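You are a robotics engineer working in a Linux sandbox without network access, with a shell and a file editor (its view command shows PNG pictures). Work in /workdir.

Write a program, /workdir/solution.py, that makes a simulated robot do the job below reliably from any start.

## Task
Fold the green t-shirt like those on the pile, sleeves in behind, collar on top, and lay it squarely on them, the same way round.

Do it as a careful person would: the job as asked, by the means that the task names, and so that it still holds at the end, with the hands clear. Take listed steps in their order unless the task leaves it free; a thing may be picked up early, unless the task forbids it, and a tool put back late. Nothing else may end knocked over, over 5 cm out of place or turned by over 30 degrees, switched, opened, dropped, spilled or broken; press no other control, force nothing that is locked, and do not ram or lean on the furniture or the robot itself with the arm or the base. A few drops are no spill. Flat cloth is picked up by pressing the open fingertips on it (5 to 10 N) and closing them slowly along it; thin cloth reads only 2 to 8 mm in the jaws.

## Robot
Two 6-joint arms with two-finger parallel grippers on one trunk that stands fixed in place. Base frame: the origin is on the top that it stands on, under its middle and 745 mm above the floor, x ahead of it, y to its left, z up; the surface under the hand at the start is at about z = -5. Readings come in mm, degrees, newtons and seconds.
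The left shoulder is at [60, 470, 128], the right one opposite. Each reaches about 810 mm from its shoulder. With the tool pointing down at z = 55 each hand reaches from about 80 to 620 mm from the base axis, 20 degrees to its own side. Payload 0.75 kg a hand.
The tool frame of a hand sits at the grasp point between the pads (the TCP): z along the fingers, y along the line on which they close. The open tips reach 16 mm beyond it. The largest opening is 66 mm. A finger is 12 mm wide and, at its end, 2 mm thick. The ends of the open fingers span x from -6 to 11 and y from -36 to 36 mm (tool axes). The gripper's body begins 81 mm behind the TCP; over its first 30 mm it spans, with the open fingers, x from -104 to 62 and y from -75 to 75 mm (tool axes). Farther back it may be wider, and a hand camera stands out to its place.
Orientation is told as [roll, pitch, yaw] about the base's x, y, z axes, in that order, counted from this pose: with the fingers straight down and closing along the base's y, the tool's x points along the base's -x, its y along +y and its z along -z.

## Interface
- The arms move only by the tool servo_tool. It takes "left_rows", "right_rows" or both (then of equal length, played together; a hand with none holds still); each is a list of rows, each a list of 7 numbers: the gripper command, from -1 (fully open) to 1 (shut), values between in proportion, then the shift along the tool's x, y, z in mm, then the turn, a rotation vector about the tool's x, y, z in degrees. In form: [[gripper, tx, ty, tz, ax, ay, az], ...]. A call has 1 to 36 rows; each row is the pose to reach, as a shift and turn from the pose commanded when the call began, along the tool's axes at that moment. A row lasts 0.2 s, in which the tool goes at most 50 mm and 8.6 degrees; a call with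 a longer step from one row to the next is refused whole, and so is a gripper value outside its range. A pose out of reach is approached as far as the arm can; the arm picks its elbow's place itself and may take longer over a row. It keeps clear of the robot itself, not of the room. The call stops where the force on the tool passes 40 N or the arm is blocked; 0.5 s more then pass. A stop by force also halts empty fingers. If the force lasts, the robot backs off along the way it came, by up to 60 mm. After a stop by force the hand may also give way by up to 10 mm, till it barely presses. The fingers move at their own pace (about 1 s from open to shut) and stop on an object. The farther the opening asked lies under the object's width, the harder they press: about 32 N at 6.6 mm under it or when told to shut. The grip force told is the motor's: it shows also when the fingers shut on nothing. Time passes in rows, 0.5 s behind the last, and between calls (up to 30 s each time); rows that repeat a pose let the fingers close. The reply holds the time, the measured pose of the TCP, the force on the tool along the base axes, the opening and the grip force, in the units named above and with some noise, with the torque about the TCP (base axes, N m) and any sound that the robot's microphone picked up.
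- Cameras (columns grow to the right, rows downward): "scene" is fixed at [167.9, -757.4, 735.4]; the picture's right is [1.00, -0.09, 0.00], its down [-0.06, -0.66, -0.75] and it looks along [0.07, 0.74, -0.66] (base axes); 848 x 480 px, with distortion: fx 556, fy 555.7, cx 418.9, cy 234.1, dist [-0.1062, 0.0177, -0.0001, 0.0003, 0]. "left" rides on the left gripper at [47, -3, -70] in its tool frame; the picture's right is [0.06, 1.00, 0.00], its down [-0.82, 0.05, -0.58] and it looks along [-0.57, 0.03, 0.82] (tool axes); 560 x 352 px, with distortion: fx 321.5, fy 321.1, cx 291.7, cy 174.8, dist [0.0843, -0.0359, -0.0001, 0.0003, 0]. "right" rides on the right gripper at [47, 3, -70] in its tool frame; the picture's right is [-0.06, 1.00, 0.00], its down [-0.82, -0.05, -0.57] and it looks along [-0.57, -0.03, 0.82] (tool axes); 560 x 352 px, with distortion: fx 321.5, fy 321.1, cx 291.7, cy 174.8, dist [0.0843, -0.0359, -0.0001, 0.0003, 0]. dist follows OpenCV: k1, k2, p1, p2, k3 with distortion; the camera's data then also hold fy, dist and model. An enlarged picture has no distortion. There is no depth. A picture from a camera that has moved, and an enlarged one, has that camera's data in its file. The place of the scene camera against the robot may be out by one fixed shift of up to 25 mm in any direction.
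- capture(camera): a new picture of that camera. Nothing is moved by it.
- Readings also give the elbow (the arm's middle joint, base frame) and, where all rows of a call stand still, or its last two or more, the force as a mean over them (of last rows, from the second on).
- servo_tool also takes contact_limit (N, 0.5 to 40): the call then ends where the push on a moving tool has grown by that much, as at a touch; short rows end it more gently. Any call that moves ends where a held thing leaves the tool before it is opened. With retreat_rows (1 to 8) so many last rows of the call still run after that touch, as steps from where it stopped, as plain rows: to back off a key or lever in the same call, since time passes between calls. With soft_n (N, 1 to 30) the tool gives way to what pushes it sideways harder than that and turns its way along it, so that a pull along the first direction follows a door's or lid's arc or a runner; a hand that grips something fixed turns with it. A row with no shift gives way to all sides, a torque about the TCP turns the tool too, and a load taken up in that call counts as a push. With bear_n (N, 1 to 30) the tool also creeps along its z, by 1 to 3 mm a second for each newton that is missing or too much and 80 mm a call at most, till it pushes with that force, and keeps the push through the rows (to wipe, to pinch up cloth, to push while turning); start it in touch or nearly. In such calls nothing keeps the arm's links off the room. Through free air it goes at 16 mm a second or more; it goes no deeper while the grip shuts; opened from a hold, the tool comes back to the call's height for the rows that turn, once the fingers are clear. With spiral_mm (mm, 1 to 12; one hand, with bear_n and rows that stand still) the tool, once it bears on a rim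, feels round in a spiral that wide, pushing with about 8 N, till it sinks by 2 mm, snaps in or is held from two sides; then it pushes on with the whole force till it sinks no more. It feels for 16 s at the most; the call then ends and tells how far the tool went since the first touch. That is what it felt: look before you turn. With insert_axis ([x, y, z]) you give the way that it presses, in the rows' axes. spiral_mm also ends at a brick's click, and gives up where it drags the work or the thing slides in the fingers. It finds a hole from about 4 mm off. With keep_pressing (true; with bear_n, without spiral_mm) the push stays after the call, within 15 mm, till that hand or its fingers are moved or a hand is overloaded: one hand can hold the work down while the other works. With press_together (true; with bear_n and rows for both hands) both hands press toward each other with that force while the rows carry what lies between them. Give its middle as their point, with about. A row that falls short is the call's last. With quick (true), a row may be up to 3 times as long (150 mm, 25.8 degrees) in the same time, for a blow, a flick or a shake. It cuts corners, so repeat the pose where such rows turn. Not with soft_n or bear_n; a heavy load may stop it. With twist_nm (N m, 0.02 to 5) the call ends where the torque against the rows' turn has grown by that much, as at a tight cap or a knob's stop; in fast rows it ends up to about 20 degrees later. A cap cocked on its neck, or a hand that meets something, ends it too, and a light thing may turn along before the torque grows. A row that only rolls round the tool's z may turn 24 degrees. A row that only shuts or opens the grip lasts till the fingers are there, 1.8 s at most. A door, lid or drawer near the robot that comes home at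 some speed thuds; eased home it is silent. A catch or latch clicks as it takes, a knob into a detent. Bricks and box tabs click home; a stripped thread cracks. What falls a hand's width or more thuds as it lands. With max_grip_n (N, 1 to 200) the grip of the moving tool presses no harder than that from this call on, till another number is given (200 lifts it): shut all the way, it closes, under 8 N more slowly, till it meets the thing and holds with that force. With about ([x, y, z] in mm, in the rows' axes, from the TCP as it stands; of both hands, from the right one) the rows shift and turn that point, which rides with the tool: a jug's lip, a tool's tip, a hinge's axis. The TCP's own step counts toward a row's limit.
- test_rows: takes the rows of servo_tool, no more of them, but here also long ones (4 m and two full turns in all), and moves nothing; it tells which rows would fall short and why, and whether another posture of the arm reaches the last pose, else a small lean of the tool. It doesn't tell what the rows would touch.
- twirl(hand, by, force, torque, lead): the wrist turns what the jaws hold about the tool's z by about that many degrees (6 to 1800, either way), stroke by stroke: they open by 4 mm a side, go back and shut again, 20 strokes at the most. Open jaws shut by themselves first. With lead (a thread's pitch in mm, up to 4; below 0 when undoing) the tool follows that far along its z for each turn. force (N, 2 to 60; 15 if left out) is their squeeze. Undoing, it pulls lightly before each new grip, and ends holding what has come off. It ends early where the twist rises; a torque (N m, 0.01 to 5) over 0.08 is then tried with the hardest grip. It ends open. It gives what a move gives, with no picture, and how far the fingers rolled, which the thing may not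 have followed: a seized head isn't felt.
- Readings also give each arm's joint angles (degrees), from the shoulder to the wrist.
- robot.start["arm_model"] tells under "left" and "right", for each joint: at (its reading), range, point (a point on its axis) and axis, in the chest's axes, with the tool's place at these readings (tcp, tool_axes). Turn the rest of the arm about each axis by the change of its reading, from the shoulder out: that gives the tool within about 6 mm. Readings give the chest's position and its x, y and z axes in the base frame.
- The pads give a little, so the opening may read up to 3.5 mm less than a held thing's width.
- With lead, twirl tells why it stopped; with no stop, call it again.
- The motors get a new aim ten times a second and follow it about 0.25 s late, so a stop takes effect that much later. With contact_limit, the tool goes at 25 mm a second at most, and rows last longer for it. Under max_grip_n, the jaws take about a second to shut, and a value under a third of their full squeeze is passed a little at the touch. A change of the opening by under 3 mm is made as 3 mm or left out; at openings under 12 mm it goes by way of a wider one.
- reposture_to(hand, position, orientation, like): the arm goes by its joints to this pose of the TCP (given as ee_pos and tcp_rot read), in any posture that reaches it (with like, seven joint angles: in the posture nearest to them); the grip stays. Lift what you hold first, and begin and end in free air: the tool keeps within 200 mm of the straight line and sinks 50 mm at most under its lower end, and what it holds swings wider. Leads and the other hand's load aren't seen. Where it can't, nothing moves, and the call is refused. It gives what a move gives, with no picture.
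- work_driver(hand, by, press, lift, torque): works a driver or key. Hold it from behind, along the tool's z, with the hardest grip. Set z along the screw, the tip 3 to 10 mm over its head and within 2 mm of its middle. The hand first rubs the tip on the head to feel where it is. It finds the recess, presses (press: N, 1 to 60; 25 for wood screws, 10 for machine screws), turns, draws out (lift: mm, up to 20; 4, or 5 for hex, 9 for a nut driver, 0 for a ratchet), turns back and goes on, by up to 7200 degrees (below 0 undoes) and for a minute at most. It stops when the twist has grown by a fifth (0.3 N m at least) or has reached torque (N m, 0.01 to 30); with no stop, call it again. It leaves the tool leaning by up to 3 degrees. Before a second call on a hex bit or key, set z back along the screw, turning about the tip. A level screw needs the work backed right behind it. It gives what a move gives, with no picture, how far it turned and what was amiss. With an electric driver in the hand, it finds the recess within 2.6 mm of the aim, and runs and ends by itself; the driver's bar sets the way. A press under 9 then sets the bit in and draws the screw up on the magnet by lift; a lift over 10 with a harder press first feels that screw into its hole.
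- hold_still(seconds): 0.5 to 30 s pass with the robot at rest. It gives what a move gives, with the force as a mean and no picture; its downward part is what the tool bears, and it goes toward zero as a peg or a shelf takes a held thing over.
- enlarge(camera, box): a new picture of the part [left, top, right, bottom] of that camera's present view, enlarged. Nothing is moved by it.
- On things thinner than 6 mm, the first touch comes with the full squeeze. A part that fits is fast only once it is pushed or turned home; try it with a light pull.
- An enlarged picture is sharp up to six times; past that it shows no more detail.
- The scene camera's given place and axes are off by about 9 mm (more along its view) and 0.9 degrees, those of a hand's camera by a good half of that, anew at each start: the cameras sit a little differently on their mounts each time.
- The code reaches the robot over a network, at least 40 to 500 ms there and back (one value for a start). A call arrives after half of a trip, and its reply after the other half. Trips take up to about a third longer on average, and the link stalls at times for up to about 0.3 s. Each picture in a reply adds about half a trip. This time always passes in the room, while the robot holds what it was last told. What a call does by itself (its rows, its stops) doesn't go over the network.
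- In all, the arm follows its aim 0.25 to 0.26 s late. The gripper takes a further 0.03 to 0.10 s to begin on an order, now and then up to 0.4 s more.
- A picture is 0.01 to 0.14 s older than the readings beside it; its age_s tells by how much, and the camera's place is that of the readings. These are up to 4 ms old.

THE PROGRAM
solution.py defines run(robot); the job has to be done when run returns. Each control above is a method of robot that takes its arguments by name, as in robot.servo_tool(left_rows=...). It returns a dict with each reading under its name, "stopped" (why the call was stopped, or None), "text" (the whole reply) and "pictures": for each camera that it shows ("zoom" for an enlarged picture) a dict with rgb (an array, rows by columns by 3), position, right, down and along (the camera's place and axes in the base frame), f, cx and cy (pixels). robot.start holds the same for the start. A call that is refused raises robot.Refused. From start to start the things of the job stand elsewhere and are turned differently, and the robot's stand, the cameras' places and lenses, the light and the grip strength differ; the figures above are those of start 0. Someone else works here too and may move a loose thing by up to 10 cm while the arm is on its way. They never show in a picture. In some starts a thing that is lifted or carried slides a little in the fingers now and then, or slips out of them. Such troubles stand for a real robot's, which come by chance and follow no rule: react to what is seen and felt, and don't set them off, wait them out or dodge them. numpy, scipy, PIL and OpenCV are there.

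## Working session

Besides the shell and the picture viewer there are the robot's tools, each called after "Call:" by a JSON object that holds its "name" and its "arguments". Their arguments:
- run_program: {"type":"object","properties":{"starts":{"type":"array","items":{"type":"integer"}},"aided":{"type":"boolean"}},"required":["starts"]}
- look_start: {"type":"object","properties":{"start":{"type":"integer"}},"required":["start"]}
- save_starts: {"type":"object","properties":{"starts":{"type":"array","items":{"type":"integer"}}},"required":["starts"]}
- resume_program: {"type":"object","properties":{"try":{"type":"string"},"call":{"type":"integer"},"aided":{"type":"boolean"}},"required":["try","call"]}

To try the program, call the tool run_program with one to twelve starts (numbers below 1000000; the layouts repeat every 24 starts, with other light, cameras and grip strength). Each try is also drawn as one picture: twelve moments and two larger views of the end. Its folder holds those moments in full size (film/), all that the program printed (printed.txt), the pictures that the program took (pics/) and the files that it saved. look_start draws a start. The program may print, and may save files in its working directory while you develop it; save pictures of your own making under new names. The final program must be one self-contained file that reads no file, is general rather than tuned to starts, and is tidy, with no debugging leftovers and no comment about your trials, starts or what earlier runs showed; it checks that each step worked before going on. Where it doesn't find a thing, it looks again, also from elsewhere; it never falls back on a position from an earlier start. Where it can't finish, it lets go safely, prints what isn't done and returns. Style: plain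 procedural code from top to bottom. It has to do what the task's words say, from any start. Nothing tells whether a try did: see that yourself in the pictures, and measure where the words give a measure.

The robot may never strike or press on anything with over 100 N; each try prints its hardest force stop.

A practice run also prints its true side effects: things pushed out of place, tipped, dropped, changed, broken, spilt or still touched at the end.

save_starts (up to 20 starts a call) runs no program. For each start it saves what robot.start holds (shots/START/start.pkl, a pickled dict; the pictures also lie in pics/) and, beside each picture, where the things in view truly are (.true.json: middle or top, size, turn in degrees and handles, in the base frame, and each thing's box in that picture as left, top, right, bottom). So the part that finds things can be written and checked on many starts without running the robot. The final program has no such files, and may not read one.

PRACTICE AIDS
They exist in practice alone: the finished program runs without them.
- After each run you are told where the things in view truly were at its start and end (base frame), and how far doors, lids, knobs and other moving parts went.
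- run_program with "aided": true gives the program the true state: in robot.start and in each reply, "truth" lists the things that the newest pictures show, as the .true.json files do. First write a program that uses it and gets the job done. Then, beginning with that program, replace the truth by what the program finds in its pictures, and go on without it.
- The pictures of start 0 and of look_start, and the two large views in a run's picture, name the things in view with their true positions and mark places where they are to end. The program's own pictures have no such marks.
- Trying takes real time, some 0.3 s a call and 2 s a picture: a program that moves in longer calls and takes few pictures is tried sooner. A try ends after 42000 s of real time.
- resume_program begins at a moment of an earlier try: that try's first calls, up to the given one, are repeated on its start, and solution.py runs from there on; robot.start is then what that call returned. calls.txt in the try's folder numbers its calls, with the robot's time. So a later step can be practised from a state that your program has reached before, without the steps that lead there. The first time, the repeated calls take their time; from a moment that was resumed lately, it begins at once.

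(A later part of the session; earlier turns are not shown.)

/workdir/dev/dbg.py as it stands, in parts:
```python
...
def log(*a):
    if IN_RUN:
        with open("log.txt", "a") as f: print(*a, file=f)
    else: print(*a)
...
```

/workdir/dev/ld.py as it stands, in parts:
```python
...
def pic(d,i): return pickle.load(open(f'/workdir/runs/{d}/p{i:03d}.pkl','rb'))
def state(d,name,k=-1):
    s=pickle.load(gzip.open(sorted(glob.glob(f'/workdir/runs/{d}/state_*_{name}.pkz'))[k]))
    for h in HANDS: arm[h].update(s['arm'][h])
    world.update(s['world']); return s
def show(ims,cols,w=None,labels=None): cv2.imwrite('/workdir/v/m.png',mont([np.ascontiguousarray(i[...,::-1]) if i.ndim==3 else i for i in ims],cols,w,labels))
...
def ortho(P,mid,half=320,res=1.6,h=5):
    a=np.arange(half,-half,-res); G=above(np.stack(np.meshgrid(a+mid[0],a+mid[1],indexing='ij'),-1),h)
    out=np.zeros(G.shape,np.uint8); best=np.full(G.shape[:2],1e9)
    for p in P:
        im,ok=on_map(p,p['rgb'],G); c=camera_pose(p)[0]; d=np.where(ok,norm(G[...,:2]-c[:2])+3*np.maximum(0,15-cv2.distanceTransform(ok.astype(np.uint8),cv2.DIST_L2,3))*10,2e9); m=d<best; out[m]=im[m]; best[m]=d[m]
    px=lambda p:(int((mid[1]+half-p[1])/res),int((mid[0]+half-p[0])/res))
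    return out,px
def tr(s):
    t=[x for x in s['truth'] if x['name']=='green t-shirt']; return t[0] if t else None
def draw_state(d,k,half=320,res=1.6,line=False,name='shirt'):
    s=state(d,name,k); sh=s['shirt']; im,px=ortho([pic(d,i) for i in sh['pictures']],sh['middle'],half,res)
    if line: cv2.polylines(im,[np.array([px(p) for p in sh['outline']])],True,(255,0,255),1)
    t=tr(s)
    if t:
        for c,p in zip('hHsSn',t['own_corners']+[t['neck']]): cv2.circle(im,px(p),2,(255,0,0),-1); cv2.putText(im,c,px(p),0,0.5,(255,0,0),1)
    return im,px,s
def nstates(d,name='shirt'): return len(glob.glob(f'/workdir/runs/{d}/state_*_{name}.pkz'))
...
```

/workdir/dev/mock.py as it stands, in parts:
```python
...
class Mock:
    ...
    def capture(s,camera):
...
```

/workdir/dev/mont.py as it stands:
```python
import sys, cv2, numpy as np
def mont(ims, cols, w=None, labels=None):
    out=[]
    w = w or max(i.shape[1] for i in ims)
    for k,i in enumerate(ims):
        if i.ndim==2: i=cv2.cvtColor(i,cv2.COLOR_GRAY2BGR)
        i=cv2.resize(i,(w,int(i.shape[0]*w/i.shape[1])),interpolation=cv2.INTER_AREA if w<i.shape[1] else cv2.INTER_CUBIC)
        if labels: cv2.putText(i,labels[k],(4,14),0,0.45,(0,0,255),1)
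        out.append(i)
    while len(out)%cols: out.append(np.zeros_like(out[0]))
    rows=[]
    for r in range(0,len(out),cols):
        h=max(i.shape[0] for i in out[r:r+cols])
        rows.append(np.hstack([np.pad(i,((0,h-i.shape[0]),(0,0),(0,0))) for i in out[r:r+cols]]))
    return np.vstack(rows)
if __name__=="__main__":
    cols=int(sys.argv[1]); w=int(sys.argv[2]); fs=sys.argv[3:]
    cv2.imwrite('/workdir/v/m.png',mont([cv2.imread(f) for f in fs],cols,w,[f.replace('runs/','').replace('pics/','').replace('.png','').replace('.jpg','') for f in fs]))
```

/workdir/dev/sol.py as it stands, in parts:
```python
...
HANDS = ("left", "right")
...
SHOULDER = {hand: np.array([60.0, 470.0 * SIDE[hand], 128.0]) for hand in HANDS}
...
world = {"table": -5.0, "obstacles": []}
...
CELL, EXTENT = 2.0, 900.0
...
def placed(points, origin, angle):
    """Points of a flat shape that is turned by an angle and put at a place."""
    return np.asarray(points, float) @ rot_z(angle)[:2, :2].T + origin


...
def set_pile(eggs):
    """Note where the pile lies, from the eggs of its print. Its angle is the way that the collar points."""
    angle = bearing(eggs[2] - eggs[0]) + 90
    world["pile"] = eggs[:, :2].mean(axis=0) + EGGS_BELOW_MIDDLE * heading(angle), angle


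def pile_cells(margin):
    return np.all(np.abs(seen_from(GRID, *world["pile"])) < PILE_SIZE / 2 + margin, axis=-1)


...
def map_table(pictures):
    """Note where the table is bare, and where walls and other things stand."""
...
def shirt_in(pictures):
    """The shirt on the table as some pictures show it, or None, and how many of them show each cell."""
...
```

View /workdir/v/m.png

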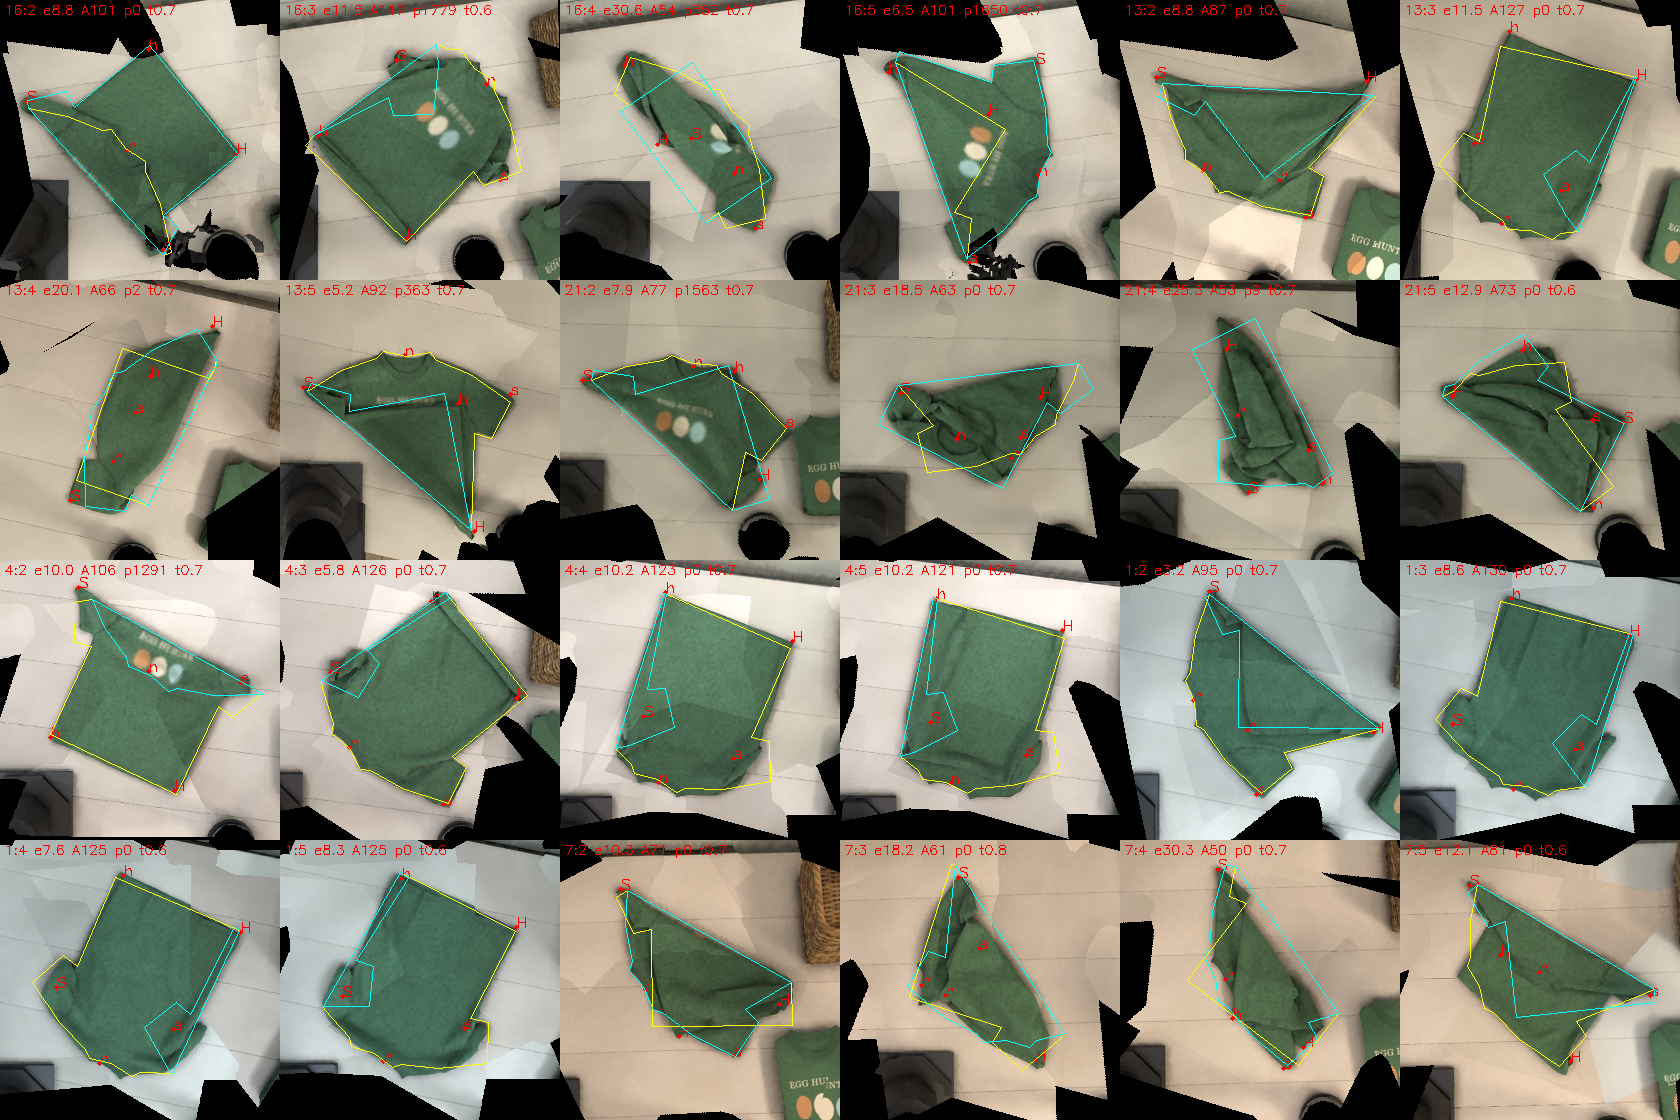

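```bash
cd /workdir && cat > dev/t_room.py <<'E'
exec(open('/workdir/dev/ld.py').read())
sol.log=lambda *a:None
ims=[];lab=[]
for d in sys.argv[1].split(','):
    s=state(d,'*',0); P=[pic(d,i) for i in s['around']] if 'around' in s and d[:3]=='010' else [pic(d,i) for i in range(1,15)]
    if 'eggs' in s: set_pile(s['eggs'])
    map_table(P); im,px=ortho(P,(0,0),720,2.6,0)
    for c in cv2.findContours((world['top']&~pile_cells(0)).astype(np.uint8),cv2.RETR_LIST,cv2.CHAIN_APPROX_SIMPLE)[0]: cv2.polylines(im,[np.array([px(p) for p in c[:,0,::-1]*CELL-EXTENT])],True,(255,0,255),1)
    for h in HANDS: cv2.circle(im,px(SHOULDER[h]),int(700/2.6),(0,200,255),1); cv2.circle(im,px(SHOULDER[h]),int(200/2.6),(0,200,255),1)
    cv2.arrowedLine(im,px(world['pile'][0]),px(placed((100,0),*world['pile'])),(255,255,0),2)
    ims.append(im); lab.append(d)
show(ims,3,554,lab)
E
python3 dev/t_room.py 011_start3,011_start12,010_start15,010_start18,013_start23,013_start16
```

```text
(no output)
```

View /workdir/v/m.png

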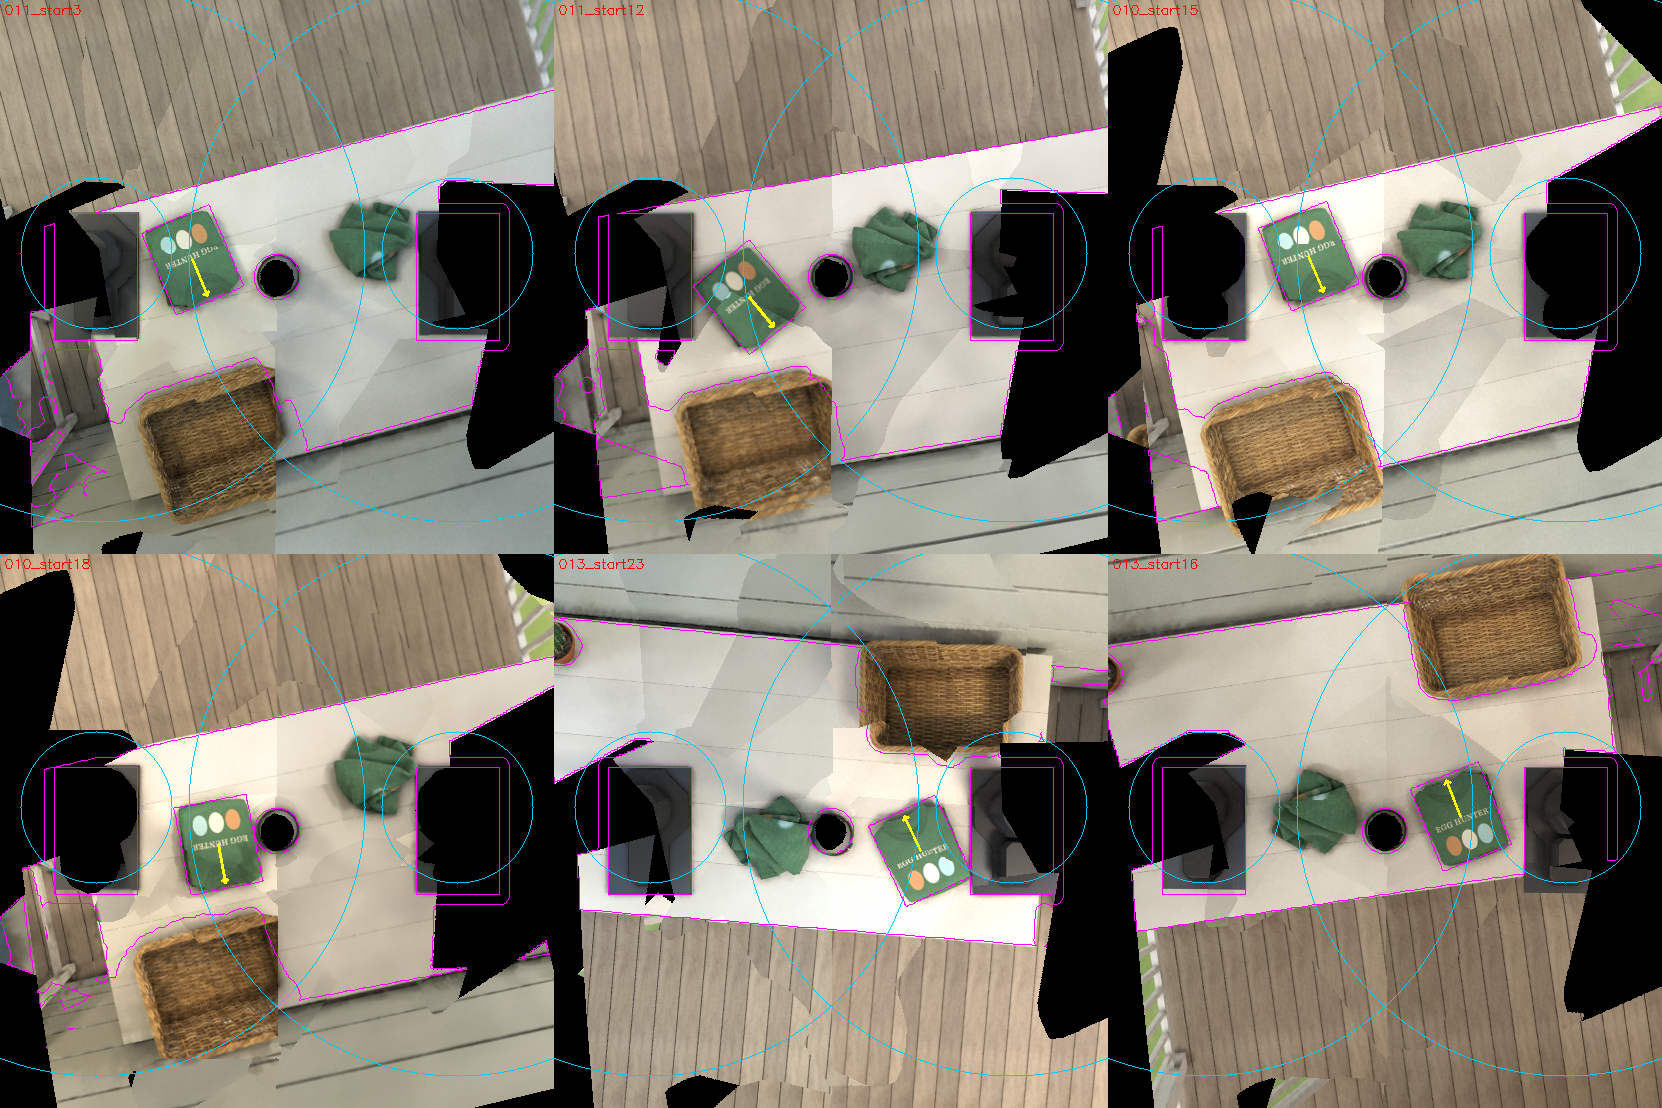

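```bash
cd /workdir && cat > solution.py <<'E'
import time, os
def run(robot):
    print(time.strftime("%H:%M:%S"), os.getcwd(), list(robot.start["pictures"]))
    for k in range(4): robot.capture(camera="left")
    print(time.strftime("%H:%M:%S"))
E
```

```text
(no output)
```

Call:
{"name": "resume_program", "arguments": {"try": "013_start2", "call": 10}}

```text
start 2: the program ran to its end; ended at 15 s after 4 calls; force stops 0; side effects: none; picture: runs/014_start2/film.png
truly, at the start (base frame, mm): green t-shirt middle [164.0, 107.0, 13.0], its own corners (two of the hem, then the upper outer ends) [[112.0, 87.0, -6.0], [169.0, 112.0, -7.0], [193.0, 43.0, -8.0], [129.0, 225.0, -7.0]], the middle of its top edge [213.0, 139.0, -7.0], 22% lying open; washing basket middle [459.0, -429.0, 56.0], turned -92.0 degrees; folded green t-shirt middle [94.0, -242.0, 22.0], turned -96.0 degrees
truly, at the end (base frame, mm): green t-shirt middle [164.0, 107.0, 13.0], its own corners (two of the hem, then the upper outer ends) [[112.0, 87.0, -6.0], [169.0, 112.0, -7.0], [193.0, 43.0, -8.0], [129.0, 225.0, -7.0]], the middle of its top edge [213.0, 139.0, -7.0], 22% lying open; washing basket middle [459.0, -429.0, 56.0], turned -92.0 degrees; folded green t-shirt middle [94.0, -242.0, 22.0], turned -96.0 degrees; folded green t-shirt middle [92.0, -251.0, 1.0], turned -98.0 degrees
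01:10:41 /workdir/runs/014_start2 ['left']
01:10:43
```

Call:
{"name": "resume_program", "arguments": {"try": "013_start1", "call": 10}}

```text
start 1: the program ran to its end; ended at 15 s after 4 calls; force stops 0; side effects: none; picture: runs/015_start1/film.png
truly, at the start (base frame, mm): green t-shirt middle [149.0, 182.0, 13.0], its own corners (two of the hem, then the upper outer ends) [[98.0, 162.0, -6.0], [154.0, 187.0, -7.0], [178.0, 118.0, -8.0], [112.0, 299.0, -8.0]], the middle of its top edge [197.0, 214.0, -7.0], 22% lying open; washing basket middle [450.0, -338.0, 56.0], turned -97.0 degrees; folded green t-shirt middle [143.0, -234.0, 22.0], turned -124.0 degrees; folded green t-shirt middle [137.0, -235.0, 1.0], turned -127.0 degrees
truly, at the end (base frame, mm): green t-shirt middle [149.0, 182.0, 13.0], its own corners (two of the hem, then the upper outer ends) [[98.0, 162.0, -6.0], [154.0, 187.0, -7.0], [178.0, 118.0, -8.0], [112.0, 299.0, -8.0]], the middle of its top edge [197.0, 214.0, -7.0], 22% lying open; folded green t-shirt middle [143.0, -234.0, 22.0], turned -124.0 degrees; washing basket middle [450.0, -338.0, 56.0], turned -97.0 degrees; folded green t-shirt middle [137.0, -235.0, 1.0], turned -127.0 degrees
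01:11:18 /workdir/runs/015_start1 ['left']
01:11:20
```

```bash
cd /workdir; cat > dev/t_pinch.py <<'E'
import re,glob,sys,numpy as np
rows=[]
for f in glob.glob(f'runs/{sys.argv[1]}_start*/log.txt'):
    T=open(f).read(); tab=float(re.search(r'^pile .*?\)\) (\S+)',T,re.M).group(1))
    for b in T.split('\nPLAN')[1:]:
        for h in 'lr':
            m=re.findall(r'pinch t=(\S+) '+h+r' \[(.*?)\] err \[(.*?)\] F \[(.*?)\] w (\S+) g (\S+)',b)
            if len(m)>=2:
                v=lambda s:np.array(s.replace(',',' ').split(),float)
                p,e,F=map(v,m[-2][1:4]); p2,e2,F2=map(v,m[-1][1:4]); r=np.hypot(p[0]-60,p[1]-(470 if h=='l' else -470))
                rows.append((r,f.split('start')[1].split('/')[0]+h,p[2]+e[2]-tab-16,F[2],p2[2]-p[2],p2[2]+e2[2]-tab-16,F2[2],float(m[-1][4]),float(m[-1][5]),float(m[-1][0])-float(m[-2][0])))
print('reach who z1 F1 dcmd z2 F2 w g dt')
R=sorted(rows); 
for i in range(0,len(R),2): print(' | '.join('%3.0f %3s %4.1f %3.0f %4.1f %4.1f %3.0f w%4.1f g%2.0f %3.1f'%r for r in R[i:i+2]))
E
python3 dev/t_pinch.py 013
```

```text
reach who z1 F1 dcmd z2 F2 w g dt
140  9l  5.3   4  0.1  4.1   2 w 3.0 g33 2.2 | 158 21l  5.1  17 -0.1  5.2  18 w 4.9 g 7 5.9
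180  5l  7.0  15  1.5  7.0   8 w 3.1 g20 1.5 | 190  1l  6.7  15  2.0  7.0   6 w 1.6 g30 1.6
198  4l  2.7  35  3.9  3.4  11 w 3.4 g33 2.5 | 202 16l  6.1  20  1.3  6.1   9 w 1.6 g33 1.6
219  2l  0.5  18  1.6  0.9   9 w 4.2 g12 5.8 | 221 23l  9.3  24  4.3  9.7   6 w 2.8 g34 1.6
238  1l  3.0  24  3.8  3.4   6 w 4.2 g 9 5.8 | 242  4l  3.2   2 -2.0  2.0  11 w 4.0 g12 5.8
244  1l  3.1  24  3.9  3.9   8 w 3.2 g30 2.2 | 247  7l  3.7  11 -1.6  3.6  15 w 4.1 g 7 6.1
251 16l  6.5  32  7.2  6.5   6 w 3.2 g33 1.6 | 255  4l  4.0  21  4.6  4.7   4 w 3.7 g33 5.8
266 19l  4.9   4 -0.5  4.0   8 w 4.0 g10 6.1 | 267  2l  5.1  11 -0.3  4.4  11 w 2.6 g33 1.6
290  0l  5.6  13  0.0  4.8  10 w 3.4 g11 5.8 | 303  9l  0.7  14  0.9 -0.4  10 w 4.1 g12 5.8
314  9l  2.5  17  2.7  2.5   8 w 3.7 g33 1.8 | 316  5l  3.7  15  3.8  3.7   6 w 3.7 g 6 5.8
329  0l  1.4  15  1.5  1.5  12 w 4.0 g 9 5.8 | 330 13l  2.3   2 -3.7  0.1   6 w 3.6 g 8 5.8
330  4l  3.2  18  3.2  4.2  10 w 3.1 g33 5.9 | 354 13l -1.4   8 -1.6 -1.4   9 w 4.2 g 9 5.9
367 21l  4.6  21  4.3  4.6   8 w 3.2 g27 1.7 | 374 23l  7.7  22  7.3  8.3   8 w 2.9 g33 5.8
392 16l  9.3  18  6.0  9.4   8 w 3.2 g33 1.7 | 402 16l  8.2  17  6.0  7.9   7 w 2.9 g33 1.6
404  7l  4.0  17  3.3  4.0   9 w 3.7 g10 6.0 | 423  2l  0.4   8 -0.4  0.5   7 w 4.2 g 8 5.9
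426  5r  4.0  13  3.1  4.0   8 w 4.5 g 4 5.8 | 435 13l -1.3   6 -2.2 -1.7  10 w 4.0 g11 5.8
436  0l  2.6  12  1.6  2.6   8 w 2.5 g31 1.6 | 443  1l  3.6  11  2.6  3.6   8 w 3.6 g30 5.9
451  9l -1.0  10 -2.1 -1.0  11 w 2.2 g33 1.7 | 452  9l -0.5  10 -1.7 -0.6  12 w 3.0 g33 1.6
463 19l  3.9  16  2.6  3.8   9 w 4.0 g 5 6.1 | 463  5r  3.8  11  2.6  4.3   9 w 3.1 g20 5.8
463  0l  3.6  10  2.5  3.7   9 w 3.2 g32 1.6 | 465  5l  4.7  12  3.5  4.7   7 w 3.1 g21 1.5
469  7r  2.7  10  1.4  2.2   9 w 3.6 g 8 6.0 | 488  0r  2.1   8  0.7  2.1   8 w 2.3 g32 5.8
491 16l  6.4  16  4.9  6.7   9 w 4.2 g 8 5.8 | 492 16r  3.3  10  1.8  3.8   8 w 3.2 g33 5.8
497 19r  1.3   6 -0.2  1.3   7 w 4.0 g11 6.1 | 501  7l  3.7  13  2.1  4.2  10 w 4.1 g 7 6.1
501 19l  1.6  13  0.1  1.6  10 w 2.5 g31 1.9 | 515 13r  0.8   8 -0.9  0.3  10 w 3.8 g 9 5.8
523 13r  1.0   6 -0.8  1.0   8 w 3.4 g12 5.9 | 526 19r  3.2   9  1.4  3.2   7 w 2.9 g 6 6.1
526  2r  4.0   9  2.2  3.5   8 w 6.6 g25 5.8 | 527 19l  4.1   8  2.3  4.1   5 w 3.1 g32 6.1
528  4r  4.9  15  3.0  5.7   9 w 4.3 g10 5.8 | 532  1l  5.5  15  3.7  5.0   9 w 2.8 g30 5.8
533 21l  3.2  13  1.4  2.7  10 w 2.0 g28 2.3 | 537 21r  3.2  11  1.4  3.8   9 w 3.1 g27 2.3
537  2r  5.2  13  3.3  5.7   9 w 3.2 g33 1.6 | 540  0l  5.6  16  3.8  6.6   8 w 2.5 g32 5.9
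540 21l  4.1  13  2.2  4.1  10 w 3.6 g27 2.3 | 541  2l  0.4   7 -1.5 -0.1   9 w 2.2 g33 1.9
542 13r -1.4   5 -3.4 -1.6  11 w 2.7 g33 5.9 | 543 19l  1.5   8 -0.4  1.5  10 w 3.1 g31 2.6
544 13l -3.6   2 -5.6 -5.3   8 w 2.3 g33 6.0 | 545  7l  2.4  13  0.4  1.9  11 w 2.7 g29 2.6
545  7l  3.9  13  1.9  3.3   8 w 4.2 g28 2.1 | 545 16r  3.7  10  1.7  4.2   9 w 3.2 g33 1.6
546  5l  6.3  12  4.4  6.4   8 w 3.0 g20 5.8 | 548  1r  1.7  10 -0.2  2.3  10 w 4.0 g 8 5.8
551  4l  3.0  11  1.0  2.5  10 w 2.8 g33 5.8 | 551 13r  0.9  10 -1.1  0.4  10 w 3.1 g 4 6.0
558  7r  3.3  12  1.2  3.2   8 w 3.6 g28 2.1 | 559 21l  5.9  12  2.2  5.4   8 w 2.7 g27 1.7
564  5r  5.9  15  3.8  6.4   6 w 4.3 g 6 5.8 | 566  1r  2.8   8  0.7  3.2   8 w 4.0 g30 5.8
569  0r  0.9  10 -1.2  1.4   8 w 2.7 g14 5.9 | 587  1r  3.8   8 -0.1  4.4   6 w 3.8 g30 2.2
588  2l  1.9   6 -2.0  1.2   8 w 4.2 g33 1.6 | 590 21r  7.4  12  3.4  7.3   6 w 4.3 g27 1.7
594 23r  4.5   7  0.5  3.3   6 w 6.0 g15 5.8 | 597 16r  4.7  10  0.7  4.6   9 w 2.2 g33 1.7
602  2r  4.9   5  0.9  4.6   9 w 5.0 g33 1.9 | 603  4r  6.1  13  0.9  6.6   6 w 2.8 g33 2.5
608  9r  3.9  12 -1.3  4.5  11 w 3.0 g33 1.7 | 609  7r  5.8   7  0.6  5.4   7 w 4.1 g28 2.6
615  4r  8.0  10  2.0  8.0   8 w 4.0 g 8 5.8 | 615  9r  6.3  11  1.0  6.9  10 w 3.3 g34 1.6
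615 21r  6.3   9  0.9  6.2   7 w 3.5 g27 2.3 | 622  4r  9.0  13  3.7  8.9   7 w 4.0 g10 5.9
645 19r  8.0   7  1.8  9.0   6 w 4.6 g31 2.6 | 660  0r  4.0   6 -2.3  3.8   6 w 2.9 g32 1.6
692  1r  4.1   3 -2.9  4.2   4 w 3.4 g 5 5.9 | 694  5l  8.9   6  2.0  9.2   4 w 3.3 g20 5.8
696  2r  6.1   6 -0.7  6.1   6 w 3.4 g 6 5.9
```

```bash
cd /workdir && cat > dev/mkcache.py <<'E'
exec(open('/workdir/dev/ld.py').read())
sol.log=lambda *a:None
os.makedirs('cache',exist_ok=True)
for d in sorted(glob.glob('runs/'+sys.argv[1]+'_start*')):
    d=d[5:]
    for k in range(nstates(d)):
        f=f'cache/{d}_{k:02d}.pkz'
        if os.path.exists(f): continue
        s=state(d,'shirt',k); P=[pic(d,i) for i in s['shirt']['pictures']]; sh=shirt_in(P)[0]
        if sh: pickle.dump(dict(shirt=sh,truth=tr(s),im=ortho(P,sh['middle'],320,1.6)[0],name=f'{d[:3]}.{d[9:]}:{k}'),gzip.open(f,'wb',1))
E
cat >> dev/ld.py <<'E'
def cached(pat): 
    for f in sorted(glob.glob(f'/workdir/cache/{pat}.pkz')):
        c=pickle.load(gzip.open(f)); m=c['shirt']['middle']; c['px']=lambda p,m=m:(int((m[1]+320-p[1])/1.6),int((m[0]+320-p[0])/1.6)); yield c
def marks(c):
    im=c['im'].copy(); t=c['truth']
    for ch,p in zip('hHsSn',t['own_corners']+[t['neck']] if t else []): cv2.circle(im,c['px'](p),2,(255,0,0),-1); cv2.putText(im,ch,c['px'](p),0,0.5,(255,0,0),1)
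    return im
E
(python3 dev/mkcache.py 011 & python3 dev/mkcache.py 013; wait); ls cache | wc -l
python3 - <<'E'
exec(open('/workdir/dev/ld.py').read())
ims=[]
for d,k in (('013_start5',4),('013_start0',4),('013_start2',3),('013_start1',4),('013_start16',2),('013_start4',2)):
    ims.append(draw_state(d,k,290,1.05)[0])
show(ims,3,552)
E
```

```text
116
```

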